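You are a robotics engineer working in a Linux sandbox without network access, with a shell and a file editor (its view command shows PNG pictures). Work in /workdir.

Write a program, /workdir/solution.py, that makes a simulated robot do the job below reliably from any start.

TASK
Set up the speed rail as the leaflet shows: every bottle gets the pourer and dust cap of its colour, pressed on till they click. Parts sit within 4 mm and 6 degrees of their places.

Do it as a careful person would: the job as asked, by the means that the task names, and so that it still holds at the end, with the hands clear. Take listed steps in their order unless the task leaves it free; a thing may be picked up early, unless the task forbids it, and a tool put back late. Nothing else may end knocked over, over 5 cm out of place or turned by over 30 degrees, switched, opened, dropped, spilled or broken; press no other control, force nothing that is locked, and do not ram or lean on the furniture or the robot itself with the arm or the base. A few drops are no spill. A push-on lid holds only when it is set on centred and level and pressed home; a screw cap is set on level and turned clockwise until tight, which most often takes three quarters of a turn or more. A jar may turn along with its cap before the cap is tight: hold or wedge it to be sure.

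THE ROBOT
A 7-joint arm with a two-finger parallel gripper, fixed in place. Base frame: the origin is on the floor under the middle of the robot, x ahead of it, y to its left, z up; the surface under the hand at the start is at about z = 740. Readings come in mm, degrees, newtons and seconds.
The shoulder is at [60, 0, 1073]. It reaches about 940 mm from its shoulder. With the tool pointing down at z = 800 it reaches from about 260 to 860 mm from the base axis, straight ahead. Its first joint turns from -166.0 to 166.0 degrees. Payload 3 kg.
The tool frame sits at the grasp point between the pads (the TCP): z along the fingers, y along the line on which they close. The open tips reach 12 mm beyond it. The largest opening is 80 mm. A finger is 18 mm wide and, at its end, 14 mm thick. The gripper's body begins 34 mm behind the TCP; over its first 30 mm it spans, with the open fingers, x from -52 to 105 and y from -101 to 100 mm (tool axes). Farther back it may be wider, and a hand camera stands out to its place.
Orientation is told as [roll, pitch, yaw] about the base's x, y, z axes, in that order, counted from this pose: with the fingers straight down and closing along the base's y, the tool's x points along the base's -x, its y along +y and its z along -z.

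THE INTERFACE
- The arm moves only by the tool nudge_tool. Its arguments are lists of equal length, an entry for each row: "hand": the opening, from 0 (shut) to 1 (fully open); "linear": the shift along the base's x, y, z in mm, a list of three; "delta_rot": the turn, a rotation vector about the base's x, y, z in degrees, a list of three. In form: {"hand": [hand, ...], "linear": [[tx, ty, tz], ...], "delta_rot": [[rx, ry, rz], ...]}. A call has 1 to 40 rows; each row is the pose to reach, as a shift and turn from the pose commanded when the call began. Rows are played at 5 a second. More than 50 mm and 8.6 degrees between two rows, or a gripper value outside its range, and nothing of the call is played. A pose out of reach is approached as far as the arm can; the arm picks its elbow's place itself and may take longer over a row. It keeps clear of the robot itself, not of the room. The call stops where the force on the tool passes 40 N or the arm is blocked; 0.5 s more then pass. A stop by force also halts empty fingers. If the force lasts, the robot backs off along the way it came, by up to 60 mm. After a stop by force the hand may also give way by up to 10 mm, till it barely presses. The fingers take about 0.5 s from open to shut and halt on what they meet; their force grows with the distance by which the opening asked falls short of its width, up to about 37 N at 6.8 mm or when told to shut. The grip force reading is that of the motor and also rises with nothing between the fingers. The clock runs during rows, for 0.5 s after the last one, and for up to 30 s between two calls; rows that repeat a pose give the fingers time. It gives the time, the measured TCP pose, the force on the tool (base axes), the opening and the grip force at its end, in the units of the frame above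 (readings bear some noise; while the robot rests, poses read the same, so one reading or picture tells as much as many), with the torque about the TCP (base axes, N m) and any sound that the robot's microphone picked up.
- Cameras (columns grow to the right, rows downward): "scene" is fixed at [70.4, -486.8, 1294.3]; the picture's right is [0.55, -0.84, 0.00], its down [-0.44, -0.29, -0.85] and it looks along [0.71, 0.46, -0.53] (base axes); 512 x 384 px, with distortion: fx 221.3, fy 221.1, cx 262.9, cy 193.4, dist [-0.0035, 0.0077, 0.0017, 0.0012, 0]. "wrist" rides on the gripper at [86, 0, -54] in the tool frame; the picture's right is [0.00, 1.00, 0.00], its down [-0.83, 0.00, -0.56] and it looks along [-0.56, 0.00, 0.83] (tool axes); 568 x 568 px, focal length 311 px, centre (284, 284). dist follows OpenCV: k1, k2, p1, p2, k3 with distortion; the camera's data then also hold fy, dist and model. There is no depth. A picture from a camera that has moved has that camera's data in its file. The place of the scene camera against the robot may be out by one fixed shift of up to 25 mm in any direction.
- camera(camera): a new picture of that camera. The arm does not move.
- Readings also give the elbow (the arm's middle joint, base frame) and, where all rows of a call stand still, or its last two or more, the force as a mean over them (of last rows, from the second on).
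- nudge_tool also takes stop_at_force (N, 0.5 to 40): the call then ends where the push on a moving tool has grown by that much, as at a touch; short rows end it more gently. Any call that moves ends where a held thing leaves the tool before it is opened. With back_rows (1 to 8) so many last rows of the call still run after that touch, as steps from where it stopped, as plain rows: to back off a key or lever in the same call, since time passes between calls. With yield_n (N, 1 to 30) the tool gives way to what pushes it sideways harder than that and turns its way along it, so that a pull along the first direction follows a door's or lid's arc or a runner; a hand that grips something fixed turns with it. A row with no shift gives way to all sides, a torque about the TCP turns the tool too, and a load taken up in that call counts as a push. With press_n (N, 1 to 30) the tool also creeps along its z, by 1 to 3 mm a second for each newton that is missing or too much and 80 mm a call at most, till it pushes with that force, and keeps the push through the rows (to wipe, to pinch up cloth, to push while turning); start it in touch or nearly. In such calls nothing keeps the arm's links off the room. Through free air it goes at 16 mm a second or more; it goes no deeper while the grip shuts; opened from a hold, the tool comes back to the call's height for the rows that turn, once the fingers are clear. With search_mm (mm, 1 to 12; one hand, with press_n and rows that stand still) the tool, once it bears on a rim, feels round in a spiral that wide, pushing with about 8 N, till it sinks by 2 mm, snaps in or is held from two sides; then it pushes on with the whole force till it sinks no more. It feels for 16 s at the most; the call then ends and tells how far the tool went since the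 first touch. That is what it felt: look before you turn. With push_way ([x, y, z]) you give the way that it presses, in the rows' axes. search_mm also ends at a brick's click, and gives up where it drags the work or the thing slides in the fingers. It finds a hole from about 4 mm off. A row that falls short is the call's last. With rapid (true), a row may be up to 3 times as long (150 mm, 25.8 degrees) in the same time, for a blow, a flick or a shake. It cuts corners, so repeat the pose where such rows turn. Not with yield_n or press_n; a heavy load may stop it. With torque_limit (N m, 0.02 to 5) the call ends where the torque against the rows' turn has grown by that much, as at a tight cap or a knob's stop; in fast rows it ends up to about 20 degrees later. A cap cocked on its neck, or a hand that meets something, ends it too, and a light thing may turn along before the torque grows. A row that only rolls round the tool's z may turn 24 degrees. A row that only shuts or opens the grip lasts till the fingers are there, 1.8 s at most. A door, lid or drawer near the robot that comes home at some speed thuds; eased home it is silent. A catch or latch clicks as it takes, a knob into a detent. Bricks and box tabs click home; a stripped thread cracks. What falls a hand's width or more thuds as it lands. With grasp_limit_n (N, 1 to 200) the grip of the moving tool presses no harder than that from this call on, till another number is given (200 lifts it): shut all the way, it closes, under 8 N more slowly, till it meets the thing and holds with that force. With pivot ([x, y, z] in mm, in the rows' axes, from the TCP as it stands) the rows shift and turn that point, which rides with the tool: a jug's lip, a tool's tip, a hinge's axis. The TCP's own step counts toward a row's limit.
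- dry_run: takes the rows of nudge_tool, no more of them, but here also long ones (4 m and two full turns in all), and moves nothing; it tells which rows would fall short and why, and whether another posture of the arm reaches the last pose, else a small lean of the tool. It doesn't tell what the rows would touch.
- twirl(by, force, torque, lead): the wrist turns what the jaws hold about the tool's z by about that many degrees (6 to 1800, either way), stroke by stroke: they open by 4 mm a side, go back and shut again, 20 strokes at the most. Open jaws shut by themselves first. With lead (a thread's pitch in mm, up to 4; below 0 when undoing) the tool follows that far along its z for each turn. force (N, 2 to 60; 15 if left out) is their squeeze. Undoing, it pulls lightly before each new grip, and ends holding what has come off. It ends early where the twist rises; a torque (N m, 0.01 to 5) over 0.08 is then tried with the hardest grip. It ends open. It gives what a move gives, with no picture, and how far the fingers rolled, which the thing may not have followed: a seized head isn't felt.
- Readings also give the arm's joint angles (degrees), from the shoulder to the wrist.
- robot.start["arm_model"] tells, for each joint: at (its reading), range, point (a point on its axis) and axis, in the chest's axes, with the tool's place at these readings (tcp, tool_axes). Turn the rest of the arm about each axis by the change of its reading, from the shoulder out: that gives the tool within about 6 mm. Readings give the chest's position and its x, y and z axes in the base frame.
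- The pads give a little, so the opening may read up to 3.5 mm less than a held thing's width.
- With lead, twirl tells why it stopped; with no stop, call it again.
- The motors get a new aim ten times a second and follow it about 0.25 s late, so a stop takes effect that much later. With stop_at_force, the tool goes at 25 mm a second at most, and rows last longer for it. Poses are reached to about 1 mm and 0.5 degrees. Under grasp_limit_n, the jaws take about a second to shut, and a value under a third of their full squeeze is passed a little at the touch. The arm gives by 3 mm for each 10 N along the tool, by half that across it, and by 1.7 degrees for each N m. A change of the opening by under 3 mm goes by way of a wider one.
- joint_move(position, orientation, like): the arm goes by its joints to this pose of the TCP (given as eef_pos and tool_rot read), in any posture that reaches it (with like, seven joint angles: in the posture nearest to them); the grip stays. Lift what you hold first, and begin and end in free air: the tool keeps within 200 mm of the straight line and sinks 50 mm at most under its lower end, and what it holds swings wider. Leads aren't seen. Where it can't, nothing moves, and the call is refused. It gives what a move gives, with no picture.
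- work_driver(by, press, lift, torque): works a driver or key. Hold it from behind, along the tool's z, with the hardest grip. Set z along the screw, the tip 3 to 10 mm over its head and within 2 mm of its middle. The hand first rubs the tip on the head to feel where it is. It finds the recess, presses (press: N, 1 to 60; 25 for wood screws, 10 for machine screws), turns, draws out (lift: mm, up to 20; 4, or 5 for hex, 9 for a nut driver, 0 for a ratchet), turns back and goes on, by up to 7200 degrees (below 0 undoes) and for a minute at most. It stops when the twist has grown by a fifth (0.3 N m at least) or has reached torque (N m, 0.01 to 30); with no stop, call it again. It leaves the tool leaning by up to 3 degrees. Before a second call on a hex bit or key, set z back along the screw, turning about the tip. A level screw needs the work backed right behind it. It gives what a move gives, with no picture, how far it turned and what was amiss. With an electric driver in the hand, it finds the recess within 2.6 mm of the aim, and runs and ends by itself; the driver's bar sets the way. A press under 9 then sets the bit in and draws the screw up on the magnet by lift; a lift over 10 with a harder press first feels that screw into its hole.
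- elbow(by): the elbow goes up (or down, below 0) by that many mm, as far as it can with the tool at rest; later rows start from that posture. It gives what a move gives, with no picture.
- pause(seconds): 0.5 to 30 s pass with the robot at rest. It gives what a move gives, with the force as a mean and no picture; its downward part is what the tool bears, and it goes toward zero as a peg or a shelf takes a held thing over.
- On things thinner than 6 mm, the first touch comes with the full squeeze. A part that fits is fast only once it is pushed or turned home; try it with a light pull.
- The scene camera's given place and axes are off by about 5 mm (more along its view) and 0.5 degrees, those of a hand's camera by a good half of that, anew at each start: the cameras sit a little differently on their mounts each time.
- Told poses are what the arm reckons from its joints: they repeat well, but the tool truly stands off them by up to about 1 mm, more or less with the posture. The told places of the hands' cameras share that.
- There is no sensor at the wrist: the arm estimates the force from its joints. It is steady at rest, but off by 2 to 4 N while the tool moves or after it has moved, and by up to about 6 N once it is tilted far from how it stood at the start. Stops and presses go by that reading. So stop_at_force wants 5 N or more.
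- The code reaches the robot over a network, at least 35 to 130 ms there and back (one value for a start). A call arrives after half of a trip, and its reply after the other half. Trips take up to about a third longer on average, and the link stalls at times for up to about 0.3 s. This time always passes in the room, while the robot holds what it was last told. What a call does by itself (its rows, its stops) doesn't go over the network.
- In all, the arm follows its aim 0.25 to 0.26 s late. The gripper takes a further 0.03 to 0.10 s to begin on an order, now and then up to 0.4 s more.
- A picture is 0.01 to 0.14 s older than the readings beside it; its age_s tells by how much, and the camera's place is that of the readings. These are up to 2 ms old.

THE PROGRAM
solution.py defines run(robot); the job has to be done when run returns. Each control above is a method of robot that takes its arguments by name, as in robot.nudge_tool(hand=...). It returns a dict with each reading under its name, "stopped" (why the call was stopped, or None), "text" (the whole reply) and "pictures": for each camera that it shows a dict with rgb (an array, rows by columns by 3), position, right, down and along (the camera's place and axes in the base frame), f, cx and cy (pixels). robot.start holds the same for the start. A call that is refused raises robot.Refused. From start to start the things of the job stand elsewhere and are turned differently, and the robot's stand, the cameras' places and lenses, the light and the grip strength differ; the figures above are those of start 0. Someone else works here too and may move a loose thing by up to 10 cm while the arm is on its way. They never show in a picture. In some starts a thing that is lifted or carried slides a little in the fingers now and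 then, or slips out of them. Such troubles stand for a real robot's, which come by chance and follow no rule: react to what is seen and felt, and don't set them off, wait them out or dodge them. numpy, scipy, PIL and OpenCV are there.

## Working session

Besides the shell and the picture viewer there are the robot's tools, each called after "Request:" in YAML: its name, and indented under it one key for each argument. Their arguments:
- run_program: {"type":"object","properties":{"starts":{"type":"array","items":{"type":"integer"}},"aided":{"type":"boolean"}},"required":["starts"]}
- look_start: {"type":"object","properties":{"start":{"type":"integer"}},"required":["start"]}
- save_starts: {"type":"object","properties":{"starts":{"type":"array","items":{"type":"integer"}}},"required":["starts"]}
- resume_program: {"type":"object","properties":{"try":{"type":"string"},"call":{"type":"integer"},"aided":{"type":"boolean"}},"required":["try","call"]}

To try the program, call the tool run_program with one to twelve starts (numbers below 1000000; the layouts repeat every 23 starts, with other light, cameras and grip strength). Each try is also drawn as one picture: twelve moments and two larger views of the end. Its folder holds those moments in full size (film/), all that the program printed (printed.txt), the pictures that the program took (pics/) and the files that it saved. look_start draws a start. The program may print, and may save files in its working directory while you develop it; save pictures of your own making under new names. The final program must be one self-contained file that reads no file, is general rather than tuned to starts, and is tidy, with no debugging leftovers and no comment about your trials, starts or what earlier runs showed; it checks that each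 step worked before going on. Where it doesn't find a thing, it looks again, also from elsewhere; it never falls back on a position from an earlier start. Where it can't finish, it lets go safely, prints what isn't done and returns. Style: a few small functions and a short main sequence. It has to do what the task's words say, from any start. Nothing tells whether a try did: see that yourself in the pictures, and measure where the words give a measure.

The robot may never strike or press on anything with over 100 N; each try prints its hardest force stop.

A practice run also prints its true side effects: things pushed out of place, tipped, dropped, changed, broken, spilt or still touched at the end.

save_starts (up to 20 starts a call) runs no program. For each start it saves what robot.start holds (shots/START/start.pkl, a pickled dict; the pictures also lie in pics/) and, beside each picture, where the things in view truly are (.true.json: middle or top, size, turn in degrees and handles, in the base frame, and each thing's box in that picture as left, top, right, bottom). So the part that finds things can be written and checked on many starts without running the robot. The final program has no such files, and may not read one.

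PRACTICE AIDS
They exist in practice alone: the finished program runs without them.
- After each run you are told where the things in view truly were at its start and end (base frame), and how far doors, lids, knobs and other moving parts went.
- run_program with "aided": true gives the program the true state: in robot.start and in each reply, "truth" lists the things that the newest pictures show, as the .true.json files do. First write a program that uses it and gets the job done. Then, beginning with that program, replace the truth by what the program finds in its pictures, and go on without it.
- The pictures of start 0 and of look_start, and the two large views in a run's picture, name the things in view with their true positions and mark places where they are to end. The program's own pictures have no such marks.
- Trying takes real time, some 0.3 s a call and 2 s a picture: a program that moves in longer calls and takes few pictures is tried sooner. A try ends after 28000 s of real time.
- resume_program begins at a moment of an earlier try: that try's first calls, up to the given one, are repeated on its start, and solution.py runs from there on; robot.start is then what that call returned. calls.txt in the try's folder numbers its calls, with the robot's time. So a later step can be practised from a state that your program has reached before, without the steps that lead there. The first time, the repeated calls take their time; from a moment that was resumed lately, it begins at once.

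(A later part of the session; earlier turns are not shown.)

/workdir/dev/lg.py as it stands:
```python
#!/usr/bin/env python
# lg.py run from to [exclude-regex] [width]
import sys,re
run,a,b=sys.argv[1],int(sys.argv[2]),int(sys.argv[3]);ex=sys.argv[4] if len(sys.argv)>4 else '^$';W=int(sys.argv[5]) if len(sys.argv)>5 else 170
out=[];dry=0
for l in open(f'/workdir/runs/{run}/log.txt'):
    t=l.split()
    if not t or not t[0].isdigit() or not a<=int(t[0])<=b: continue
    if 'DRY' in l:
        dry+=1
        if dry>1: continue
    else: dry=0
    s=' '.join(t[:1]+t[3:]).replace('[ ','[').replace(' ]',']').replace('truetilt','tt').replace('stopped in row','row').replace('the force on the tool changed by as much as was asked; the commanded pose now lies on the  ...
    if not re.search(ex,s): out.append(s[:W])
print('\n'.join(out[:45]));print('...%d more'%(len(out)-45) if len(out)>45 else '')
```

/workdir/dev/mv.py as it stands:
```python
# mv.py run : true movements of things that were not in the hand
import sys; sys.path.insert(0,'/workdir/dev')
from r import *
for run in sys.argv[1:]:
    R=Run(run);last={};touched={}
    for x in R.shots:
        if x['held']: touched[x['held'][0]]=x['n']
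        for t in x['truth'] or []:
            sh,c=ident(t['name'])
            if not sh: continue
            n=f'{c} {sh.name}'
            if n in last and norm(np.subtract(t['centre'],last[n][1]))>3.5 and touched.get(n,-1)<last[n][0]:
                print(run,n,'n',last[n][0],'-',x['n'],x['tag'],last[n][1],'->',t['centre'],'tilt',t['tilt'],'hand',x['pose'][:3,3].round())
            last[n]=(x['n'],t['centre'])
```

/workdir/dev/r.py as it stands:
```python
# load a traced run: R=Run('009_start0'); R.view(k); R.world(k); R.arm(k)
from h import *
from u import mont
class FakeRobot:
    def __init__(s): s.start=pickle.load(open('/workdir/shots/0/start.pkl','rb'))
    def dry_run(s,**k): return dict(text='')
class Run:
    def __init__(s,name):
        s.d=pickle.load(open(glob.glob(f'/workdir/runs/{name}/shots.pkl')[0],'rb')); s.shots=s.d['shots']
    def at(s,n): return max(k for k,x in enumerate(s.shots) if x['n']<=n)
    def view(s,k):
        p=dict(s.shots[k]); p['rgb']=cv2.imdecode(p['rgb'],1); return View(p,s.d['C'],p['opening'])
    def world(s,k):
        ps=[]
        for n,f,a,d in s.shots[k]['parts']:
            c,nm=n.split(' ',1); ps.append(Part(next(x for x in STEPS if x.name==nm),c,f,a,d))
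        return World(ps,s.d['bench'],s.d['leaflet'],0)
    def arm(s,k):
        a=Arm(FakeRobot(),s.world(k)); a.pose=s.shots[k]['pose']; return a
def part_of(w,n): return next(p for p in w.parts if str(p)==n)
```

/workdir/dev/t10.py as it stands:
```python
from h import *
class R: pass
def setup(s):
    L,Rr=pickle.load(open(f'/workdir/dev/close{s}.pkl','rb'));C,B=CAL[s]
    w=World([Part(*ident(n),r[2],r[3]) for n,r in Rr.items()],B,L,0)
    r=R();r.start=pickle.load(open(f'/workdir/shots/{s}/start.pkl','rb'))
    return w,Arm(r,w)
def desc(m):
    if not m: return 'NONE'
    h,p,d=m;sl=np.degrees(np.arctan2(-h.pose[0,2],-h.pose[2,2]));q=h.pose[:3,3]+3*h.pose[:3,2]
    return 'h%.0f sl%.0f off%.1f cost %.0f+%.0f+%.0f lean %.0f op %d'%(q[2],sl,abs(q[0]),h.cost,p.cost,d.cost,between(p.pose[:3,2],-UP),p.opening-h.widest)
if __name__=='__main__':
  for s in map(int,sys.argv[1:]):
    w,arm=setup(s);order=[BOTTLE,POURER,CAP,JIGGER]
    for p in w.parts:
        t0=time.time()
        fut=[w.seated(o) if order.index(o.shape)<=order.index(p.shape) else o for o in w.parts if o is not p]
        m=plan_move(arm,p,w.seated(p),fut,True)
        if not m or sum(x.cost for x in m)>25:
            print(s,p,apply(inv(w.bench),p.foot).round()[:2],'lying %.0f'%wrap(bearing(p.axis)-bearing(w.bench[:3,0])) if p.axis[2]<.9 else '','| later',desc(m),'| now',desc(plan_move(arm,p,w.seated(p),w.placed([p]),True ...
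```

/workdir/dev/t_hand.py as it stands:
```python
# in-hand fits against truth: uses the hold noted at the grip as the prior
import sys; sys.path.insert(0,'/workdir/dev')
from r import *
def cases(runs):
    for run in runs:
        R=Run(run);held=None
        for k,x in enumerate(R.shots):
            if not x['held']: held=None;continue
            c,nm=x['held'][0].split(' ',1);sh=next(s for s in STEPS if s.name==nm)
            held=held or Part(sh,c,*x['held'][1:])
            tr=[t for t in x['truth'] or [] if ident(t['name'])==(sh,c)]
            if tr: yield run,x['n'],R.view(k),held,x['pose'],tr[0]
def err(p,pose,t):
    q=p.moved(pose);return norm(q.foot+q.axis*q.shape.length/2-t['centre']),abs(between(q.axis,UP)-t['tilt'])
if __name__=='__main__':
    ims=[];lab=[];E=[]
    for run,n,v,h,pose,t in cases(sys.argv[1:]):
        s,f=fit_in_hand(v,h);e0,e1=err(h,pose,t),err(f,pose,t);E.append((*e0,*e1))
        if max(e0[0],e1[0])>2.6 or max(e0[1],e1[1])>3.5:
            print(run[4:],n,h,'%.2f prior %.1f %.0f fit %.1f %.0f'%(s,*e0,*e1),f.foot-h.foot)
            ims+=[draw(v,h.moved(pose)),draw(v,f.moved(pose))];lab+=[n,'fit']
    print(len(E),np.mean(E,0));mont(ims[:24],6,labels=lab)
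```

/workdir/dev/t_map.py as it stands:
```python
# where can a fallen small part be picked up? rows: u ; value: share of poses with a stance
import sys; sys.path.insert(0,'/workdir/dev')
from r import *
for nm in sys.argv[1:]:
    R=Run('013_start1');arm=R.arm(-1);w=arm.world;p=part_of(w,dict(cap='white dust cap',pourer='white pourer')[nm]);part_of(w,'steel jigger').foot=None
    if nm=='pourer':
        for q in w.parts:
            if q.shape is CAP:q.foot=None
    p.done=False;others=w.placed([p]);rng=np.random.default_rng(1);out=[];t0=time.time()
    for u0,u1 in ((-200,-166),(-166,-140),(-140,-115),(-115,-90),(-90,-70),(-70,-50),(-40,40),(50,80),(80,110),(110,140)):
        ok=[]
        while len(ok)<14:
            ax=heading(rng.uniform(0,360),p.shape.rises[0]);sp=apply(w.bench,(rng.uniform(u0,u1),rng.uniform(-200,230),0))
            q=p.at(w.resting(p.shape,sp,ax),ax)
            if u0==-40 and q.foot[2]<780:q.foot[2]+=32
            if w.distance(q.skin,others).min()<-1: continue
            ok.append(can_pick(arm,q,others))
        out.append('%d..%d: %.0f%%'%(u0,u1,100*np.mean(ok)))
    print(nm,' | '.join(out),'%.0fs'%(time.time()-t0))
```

Request:
run_program:
  starts: [2,5,8,9,10,11]
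  aided: true

```text
start 2: the program ran to its end; ended at 311 s after 230 calls; force stops 0; side effects: none; picture: runs/014_start2/film.png
truly, at the start (base frame, mm): small rum bottle middle [780.0, -384.0, 766.0], turned 3.0 degrees; small pineapple bottle middle [597.0, 411.0, 822.0], turned -48.0 degrees; small syrup bottle middle [885.0, -197.0, 765.0], turned -88.0 degrees; small bitter bottle middle [451.0, 304.0, 812.0], turned -33.0 degrees; small lime bottle middle [639.0, 505.0, 812.0], turned 177.0 degrees; short jigger middle [762.0, -43.0, 791.0], turned -135.0 degrees; black pourer middle [766.0, 65.0, 780.0], turned -44.0 degrees; black dust cap middle [578.0, 106.0, 768.0], turned 56.0 degrees; yellow pourer middle [704.0, 441.0, 780.0], turned -109.0 degrees; yellow dust cap middle [688.0, -314.0, 758.0], turned 156.0 degrees; white pourer middle [461.0, 232.0, 770.0], turned 176.0 degrees; white dust cap middle [471.0, 93.0, 758.0], turned 60.0 degrees; red pourer middle [805.0, 357.0, 770.0], turned 140.0 degrees; red dust cap middle [474.0, -177.0, 749.0], turned 89.0 degrees; green pourer middle [683.0, 336.0, 780.0], turned -94.0 degrees; green dust cap middle [632.0, -219.0, 768.0], turned -43.0 degrees
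truly, at the end (base frame, mm): small rum bottle middle [780.0, -384.0, 766.0], turned 3.0 degrees; small pineapple bottle middle [597.0, 411.0, 822.0], turned -48.0 degrees; small syrup bottle middle [885.0, -197.0, 765.0], turned -88.0 degrees; small bitter bottle middle [451.0, 304.0, 812.0], turned -33.0 degrees; small lime bottle middle [639.0, 505.0, 812.0], turned 177.0 degrees; short jigger middle [762.0, -43.0, 791.0], turned -135.0 degrees; black pourer middle [766.0, 65.0, 780.0], turned -44.0 degrees; black dust cap middle [578.0, 106.0, 768.0], turned 56.0 degrees; yellow pourer middle [704.0, 441.0, 780.0], turned -109.0 degrees; yellow dust cap middle [688.0, -314.0, 758.0], turned 156.0 degrees; white pourer middle [461.0, 232.0, 770.0], turned 176.0 degrees; white dust cap middle [471.0, 93.0, 758.0], turned 60.0 degrees; red pourer middle [805.0, 357.0, 770.0], turned 140.0 degrees; red dust cap middle [474.0, -177.0, 749.0], turned 89.0 degrees; green pourer middle [683.0, 336.0, 780.0], turned -94.0 degrees; green dust cap middle [632.0, -219.0, 768.0], turned -43.0 degrees
ine 1336, in carry_out
    if approach(arm, eyes, move):
       ~~~~~~~~^^^^^^^^^^^^^^^^^
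  File "solution.py", line 1324, in approach
    if eyes.confirm(part, 12 if looked_again else 4):
       ~~~~~~~~~~~~^^^^^^^^^^^^^^^^^^^^^^^^^^^^^^^^^
  File "solution.py", line 1468, in w
    try: r = f(*a, **k)
             ~^^^^^^^^^
TypeError: Eyes.confirm() takes 2 positional arguments but 3 were given

start 5: the program ran to its end; ended at 326 s after 233 calls; force stops 0; side effects: none; picture: runs/014_start5/film.png
truly, at the start (base frame, mm): small rum bottle middle [700.0, -391.0, 766.0], turned -176.0 degrees; small pineapple bottle middle [751.0, 244.0, 822.0], turned 83.0 degrees; small syrup bottle middle [496.0, -253.0, 822.0], turned 104.0 degrees; small bitter bottle middle [568.0, 438.0, 822.0], turned -155.0 degrees; small lime bottle middle [737.0, 547.0, 766.0], turned -180.0 degrees; short jigger middle [648.0, -181.0, 791.0], turned 38.0 degrees; black pourer middle [480.0, 304.0, 770.0], turned -75.0 degrees; black dust cap middle [476.0, -77.0, 758.0], turned -109.0 degrees; yellow pourer middle [831.0, 339.0, 770.0], turned 102.0 degrees; yellow dust cap middle [555.0, -16.0, 768.0], turned 93.0 degrees; white pourer middle [579.0, 48.0, 780.0], turned 92.0 degrees; white dust cap middle [586.0, 223.0, 768.0], turned -55.0 degrees; red pourer middle [804.0, 399.0, 770.0], turned -168.0 degrees; red dust cap middle [798.0, -59.0, 759.0], turned -88.0 degrees; green pourer middle [457.0, 155.0, 770.0], turned 177.0 degrees; green dust cap middle [740.0, 98.0, 768.0], turned -19.0 degrees
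truly, at the end (base frame, mm): small rum bottle middle [700.0, -391.0, 766.0], turned -176.0 degrees; small pineapple bottle middle [751.0, 244.0, 822.0], turned 83.0 degrees; small syrup bottle middle [496.0, -253.0, 822.0], turned 104.0 degrees; small bitter bottle middle [568.0, 438.0, 822.0], turned -155.0 degrees; small lime bottle middle [737.0, 547.0, 766.0], turned -180.0 degrees; short jigger middle [648.0, -181.0, 791.0], turned 38.0 degrees; black pourer middle [480.0, 304.0, 770.0], turned -75.0 degrees; black dust cap middle [476.0, -77.0, 758.0], turned -109.0 degrees; yellow pourer middle [831.0, 339.0, 770.0], turned 102.0 degrees; yellow dust cap middle [555.0, -16.0, 768.0], turned 93.0 degrees; white pourer middle [579.0, 48.0, 780.0], turned 92.0 degrees; white dust cap middle [586.0, 223.0, 768.0], turned -55.0 degrees; red pourer middle [804.0, 399.0, 770.0], turned -168.0 degrees; green pourer middle [457.0, 155.0, 770.0], turned 177.0 degrees; green dust cap middle [740.0, 98.0, 768.0], turned -19.0 degrees; leaflet middle [903.0, 80.0, 873.0], turned -90.0 degrees
ine 1336, in carry_out
    if approach(arm, eyes, move):
       ~~~~~~~~^^^^^^^^^^^^^^^^^
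  File "solution.py", line 1324, in approach
    if eyes.confirm(part, 12 if looked_again else 4):
       ~~~~~~~~~~~~^^^^^^^^^^^^^^^^^^^^^^^^^^^^^^^^^
  File "solution.py", line 1468, in w
    try: r = f(*a, **k)
             ~^^^^^^^^^
TypeError: Eyes.confirm() takes 2 positional arguments but 3 were given

start 8: the program ran to its end; ended at 330 s after 227 calls; force stops 0; side effects: none; picture: runs/014_start8/film.png
truly, at the start (base frame, mm): small rum bottle middle [660.0, -256.0, 822.0], turned 41.0 degrees; small pineapple bottle middle [691.0, 569.0, 766.0], turned -2.0 degrees; small syrup bottle middle [535.0, -255.0, 822.0], turned 74.0 degrees; small bitter bottle middle [781.0, 434.0, 822.0], turned -119.0 degrees; small lime bottle middle [697.0, 355.0, 822.0], turned -53.0 degrees; short jigger middle [743.0, 15.0, 791.0], turned -162.0 degrees; black pourer middle [629.0, 387.0, 780.0], turned 16.0 degrees; black dust cap middle [579.0, -163.0, 768.0], turned 111.0 degrees; yellow pourer middle [480.0, 373.0, 770.0], turned 50.0 degrees; yellow dust cap middle [746.0, -341.0, 758.0], turned 46.0 degrees; white pourer middle [478.0, 293.0, 770.0], turned -110.0 degrees; white dust cap middle [777.0, 173.0, 768.0], turned 142.0 degrees; red pourer middle [587.0, 117.0, 767.0], turned 74.0 degrees; red dust cap middle [706.0, -341.0, 758.0], turned 41.0 degrees; green pourer middle [616.0, 490.0, 770.0], turned -126.0 degrees; green dust cap middle [448.0, 4.0, 758.0], turned -54.0 degrees
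truly, at the end (base frame, mm): small rum bottle middle [660.0, -256.0, 822.0], turned 41.0 degrees; small pineapple bottle middle [691.0, 569.0, 766.0], turned -2.0 degrees; small syrup bottle middle [535.0, -255.0, 822.0], turned 74.0 degrees; small bitter bottle middle [781.0, 434.0, 822.0], turned -119.0 degrees; small lime bottle middle [697.0, 355.0, 822.0], turned -53.0 degrees; short jigger middle [743.0, 15.0, 791.0], turned -162.0 degrees; black pourer middle [629.0, 387.0, 780.0], turned 16.0 degrees; yellow pourer middle [480.0, 373.0, 770.0], turned 50.0 degrees; white pourer middle [478.0, 293.0, 770.0], turned -110.0 degrees; white dust cap middle [777.0, 173.0, 768.0], turned 142.0 degrees; red pourer middle [587.0, 117.0, 767.0], turned 74.0 degrees; green pourer middle [616.0, 490.0, 770.0], turned -126.0 degrees; bottle board middle [638.0, 80.0, 757.0], turned -90.0 degrees; speed rail middle [660.0, 80.0, 766.0], turned -90.0 degrees; leaflet middle [903.0, 80.0, 873.0], turned -90.0 degrees
ine 1336, in carry_out
    if approach(arm, eyes, move):
       ~~~~~~~~^^^^^^^^^^^^^^^^^
  File "solution.py", line 1324, in approach
    if eyes.confirm(part, 12 if looked_again else 4):
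       ~~~~~~~~~~~~^^^^^^^^^^^^^^^^^^^^^^^^^^^^^^^^^
  File "solution.py", line 1468, in w
    try: r = f(*a, **k)
             ~^^^^^^^^^
TypeError: Eyes.confirm() takes 2 positional arguments but 3 were given

start 9: the program ran to its end; ended at 353 s after 236 calls; force stops 0; side effects: none; picture: runs/014_start9/film.png
truly, at the start (base frame, mm): small rum bottle middle [930.0, 21.0, 765.0], turned -123.0 degrees; small pineapple bottle middle [439.0, 189.0, 765.0], turned -43.0 degrees; small syrup bottle middle [812.0, 194.0, 822.0], turned -36.0 degrees; small bitter bottle middle [271.0, 525.0, 822.0], turned -82.0 degrees; small lime bottle middle [492.0, 725.0, 812.0], turned 145.0 degrees; short jigger middle [732.0, 408.0, 791.0], turned -102.0 degrees; black pourer middle [602.0, 545.0, 780.0], turned 124.0 degrees; black dust cap middle [680.0, 33.0, 758.0], turned -176.0 degrees; yellow pourer middle [327.0, 669.0, 770.0], turned -53.0 degrees; yellow dust cap middle [738.0, 117.0, 768.0], turned -92.0 degrees; white pourer middle [663.0, 478.0, 780.0], turned 68.0 degrees; white dust cap middle [527.0, 307.0, 768.0], turned -131.0 degrees; red pourer middle [617.0, 247.0, 780.0], turned 77.0 degrees; red dust cap middle [892.0, 129.0, 768.0], turned -36.0 degrees; green pourer middle [311.0, 402.0, 770.0], turned -69.0 degrees; green dust cap middle [802.0, 304.0, 768.0], turned -99.0 degrees
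truly, at the end (base frame, mm): small rum bottle middle [930.0, 21.0, 765.0], turned -123.0 degrees; small pineapple bottle middle [439.0, 189.0, 765.0], turned -43.0 degrees; small syrup bottle middle [812.0, 194.0, 822.0], turned -36.0 degrees; small bitter bottle middle [271.0, 525.0, 822.0], turned -82.0 degrees; small lime bottle middle [492.0, 725.0, 812.0], turned 145.0 degrees; short jigger middle [732.0, 408.0, 791.0], turned -102.0 degrees; black pourer middle [602.0, 545.0, 780.0], turned 124.0 degrees; black dust cap middle [680.0, 33.0, 758.0], turned -176.0 degrees; yellow pourer middle [327.0, 669.0, 770.0], turned -53.0 degrees; yellow dust cap middle [738.0, 117.0, 768.0], turned -92.0 degrees; white pourer middle [663.0, 478.0, 780.0], turned 68.0 degrees; white dust cap middle [527.0, 307.0, 768.0], turned -131.0 degrees; red pourer middle [617.0, 247.0, 780.0], turned 77.0 degrees; green dust cap middle [802.0, 304.0, 768.0], turned -99.0 degrees; speed rail middle [622.0, 382.0, 766.0], turned -45.0 degrees; leaflet middle [794.0, 553.0, 873.0], turned -45.0 degrees
ine 1336, in carry_out
    if approach(arm, eyes, move):
       ~~~~~~~~^^^^^^^^^^^^^^^^^
  File "solution.py", line 1324, in approach
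    if eyes.confirm(part, 12 if looked_again else 4):
       ~~~~~~~~~~~~^^^^^^^^^^^^^^^^^^^^^^^^^^^^^^^^^
  File "solution.py", line 1468, in w
    try: r = f(*a, **k)
             ~^^^^^^^^^
TypeError: Eyes.confirm() takes 2 positional arguments but 3 were given

start 10: the program ran to its end; ended at 321 s after 223 calls; force stops 0; side effects: none; picture: runs/014_start10/film.png
truly, at the start (base frame, mm): small rum bottle middle [910.0, 235.0, 822.0], turned 55.0 degrees; small pineapple bottle middle [285.0, 713.0, 812.0], turned 110.0 degrees; small syrup bottle middle [549.0, 156.0, 812.0], turned -37.0 degrees; small bitter bottle middle [349.0, 578.0, 822.0], turned 115.0 degrees; small lime bottle middle [457.0, 658.0, 822.0], turned -51.0 degrees; short jigger middle [458.0, 249.0, 760.0], turned 133.0 degrees; black pourer middle [262.0, 605.0, 780.0], turned -56.0 degrees; black dust cap middle [832.0, 129.0, 768.0], turned -41.0 degrees; yellow pourer middle [355.0, 745.0, 770.0], turned -39.0 degrees; yellow dust cap middle [644.0, 474.0, 768.0], turned 153.0 degrees; white pourer middle [496.0, 376.0, 780.0], turned -168.0 degrees; white dust cap middle [349.0, 375.0, 758.0], turned 52.0 degrees; red pourer middle [532.0, 612.0, 780.0], turned -81.0 degrees; red dust cap middle [642.0, 267.0, 768.0], turned 12.0 degrees; green pourer middle [480.0, 743.0, 770.0], turned 144.0 degrees; green dust cap middle [744.0, 110.0, 768.0], turned -22.0 degrees
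truly, at the end (base frame, mm): small rum bottle middle [910.0, 235.0, 822.0], turned 55.0 degrees; small pineapple bottle middle [285.0, 713.0, 812.0], turned 110.0 degrees; small syrup bottle middle [549.0, 156.0, 812.0], turned -37.0 degrees; small lime bottle middle [457.0, 658.0, 822.0], turned -51.0 degrees; short jigger middle [458.0, 249.0, 760.0], turned 133.0 degrees; black pourer middle [262.0, 605.0, 780.0], turned -56.0 degrees; black dust cap middle [832.0, 129.0, 768.0], turned -41.0 degrees; yellow pourer middle [355.0, 745.0, 770.0], turned -39.0 degrees; yellow dust cap middle [644.0, 474.0, 768.0], turned 153.0 degrees; white pourer middle [496.0, 376.0, 780.0], turned -168.0 degrees; white dust cap middle [349.0, 375.0, 758.0], turned 52.0 degrees; red pourer middle [532.0, 612.0, 780.0], turned -81.0 degrees; red dust cap middle [642.0, 267.0, 768.0], turned 12.0 degrees; green pourer middle [480.0, 743.0, 770.0], turned 144.0 degrees; green dust cap middle [744.0, 110.0, 768.0], turned -22.0 degrees; leaflet middle [718.0, 629.0, 873.0], turned -47.0 degrees
ine 1336, in carry_out
    if approach(arm, eyes, move):
       ~~~~~~~~^^^^^^^^^^^^^^^^^
  File "solution.py", line 1324, in approach
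    if eyes.confirm(part, 12 if looked_again else 4):
       ~~~~~~~~~~~~^^^^^^^^^^^^^^^^^^^^^^^^^^^^^^^^^
  File "solution.py", line 1468, in w
    try: r = f(*a, **k)
             ~^^^^^^^^^
TypeError: Eyes.confirm() takes 2 positional arguments but 3 were given

start 11: the program ran to its end; ended at 313 s after 235 calls; force stops 0; side effects: none; picture: runs/014_start11/film.png
truly, at the start (base frame, mm): small rum bottle middle [643.0, -399.0, 822.0], turned 140.0 degrees; small pineapple bottle middle [723.0, 137.0, 822.0], turned 82.0 degrees; small syrup bottle middle [459.0, -413.0, 812.0], turned 110.0 degrees; small bitter bottle middle [571.0, 238.0, 822.0], turned 129.0 degrees; small lime bottle middle [747.0, 219.0, 822.0], turned 154.0 degrees; short jigger middle [733.0, -544.0, 781.0], turned -73.0 degrees; black pourer middle [751.0, -209.0, 780.0], turned -73.0 degrees; black dust cap middle [442.0, -66.0, 758.0], turned -132.0 degrees; yellow pourer middle [739.0, -9.0, 780.0], turned 49.0 degrees; yellow dust cap middle [828.0, -428.0, 758.0], turned -88.0 degrees; white pourer middle [585.0, 12.0, 767.0], turned -121.0 degrees; white dust cap middle [733.0, -144.0, 768.0], turned -23.0 degrees; red pourer middle [546.0, -250.0, 780.0], turned 4.0 degrees; red dust cap middle [796.0, -423.0, 758.0], turned -174.0 degrees; green pourer middle [434.0, -273.0, 757.0], turned -84.0 degrees; green dust cap middle [651.0, -469.0, 768.0], turned -161.0 degrees
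truly, at the end (base frame, mm): small rum bottle middle [643.0, -399.0, 822.0], turned 140.0 degrees; small pineapple bottle middle [723.0, 137.0, 822.0], turned 82.0 degrees; small syrup bottle middle [459.0, -413.0, 812.0], turned 110.0 degrees; small bitter bottle middle [571.0, 238.0, 822.0], turned 129.0 degrees; small lime bottle middle [747.0, 219.0, 822.0], turned 154.0 degrees; short jigger middle [733.0, -544.0, 781.0], turned -73.0 degrees; black pourer middle [751.0, -209.0, 780.0], turned -73.0 degrees; black dust cap middle [442.0, -66.0, 758.0], turned -132.0 degrees; yellow pourer middle [739.0, -9.0, 780.0], turned 49.0 degrees; yellow dust cap middle [828.0, -428.0, 758.0], turned -88.0 degrees; white pourer middle [585.0, 12.0, 767.0], turned -121.0 degrees; white dust cap middle [733.0, -144.0, 768.0], turned -23.0 degrees; red pourer middle [546.0, -250.0, 780.0], turned 4.0 degrees; red dust cap middle [796.0, -423.0, 758.0], turned -174.0 degrees; green pourer middle [434.0, -273.0, 757.0], turned -84.0 degrees; green dust cap middle [651.0, -469.0, 768.0], turned -161.0 degrees
ine 1336, in carry_out
    if approach(arm, eyes, move):
       ~~~~~~~~^^^^^^^^^^^^^^^^^
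  File "solution.py", line 1324, in approach
    if eyes.confirm(part, 12 if looked_again else 4):
       ~~~~~~~~~~~~^^^^^^^^^^^^^^^^^^^^^^^^^^^^^^^^^
  File "solution.py", line 1468, in w
    try: r = f(*a, **k)
             ~^^^^^^^^^
TypeError: Eyes.confirm() takes 2 positional arguments but 3 were given
```

```bash
cd /workdir; cat /tmp/o1 /tmp/o2 | grep -v "^   s" | tr '\n' ' ' | cut -c1-1500
```

```text
17    moves 21 73s 16    moves 18 12s 18    moves 19 24s 19    CANNOT STAGE steel jigger    moves 22 33s 21    moves 20 17s 2    moves 27 497s 5 
```

```bash
cd /workdir; pkill -f t11.py; wc -l src/*.py; cat mk.sh
```

```text
  251 src/a_model.py
  232 src/b_arm.py
  148 src/c_vision.py
  217 src/d_find.py
  205 src/e_plan.py
  154 src/f_eyes.py
  224 src/g_job.py
 1431 total
#!/bin/bash
# mk.sh [final]
cd /workdir; cat src/*.py > solution.py; [ "$1" = final ] || cat dev/trace.py >> solution.py
python -c "import solution" && wc -l solution.py
```

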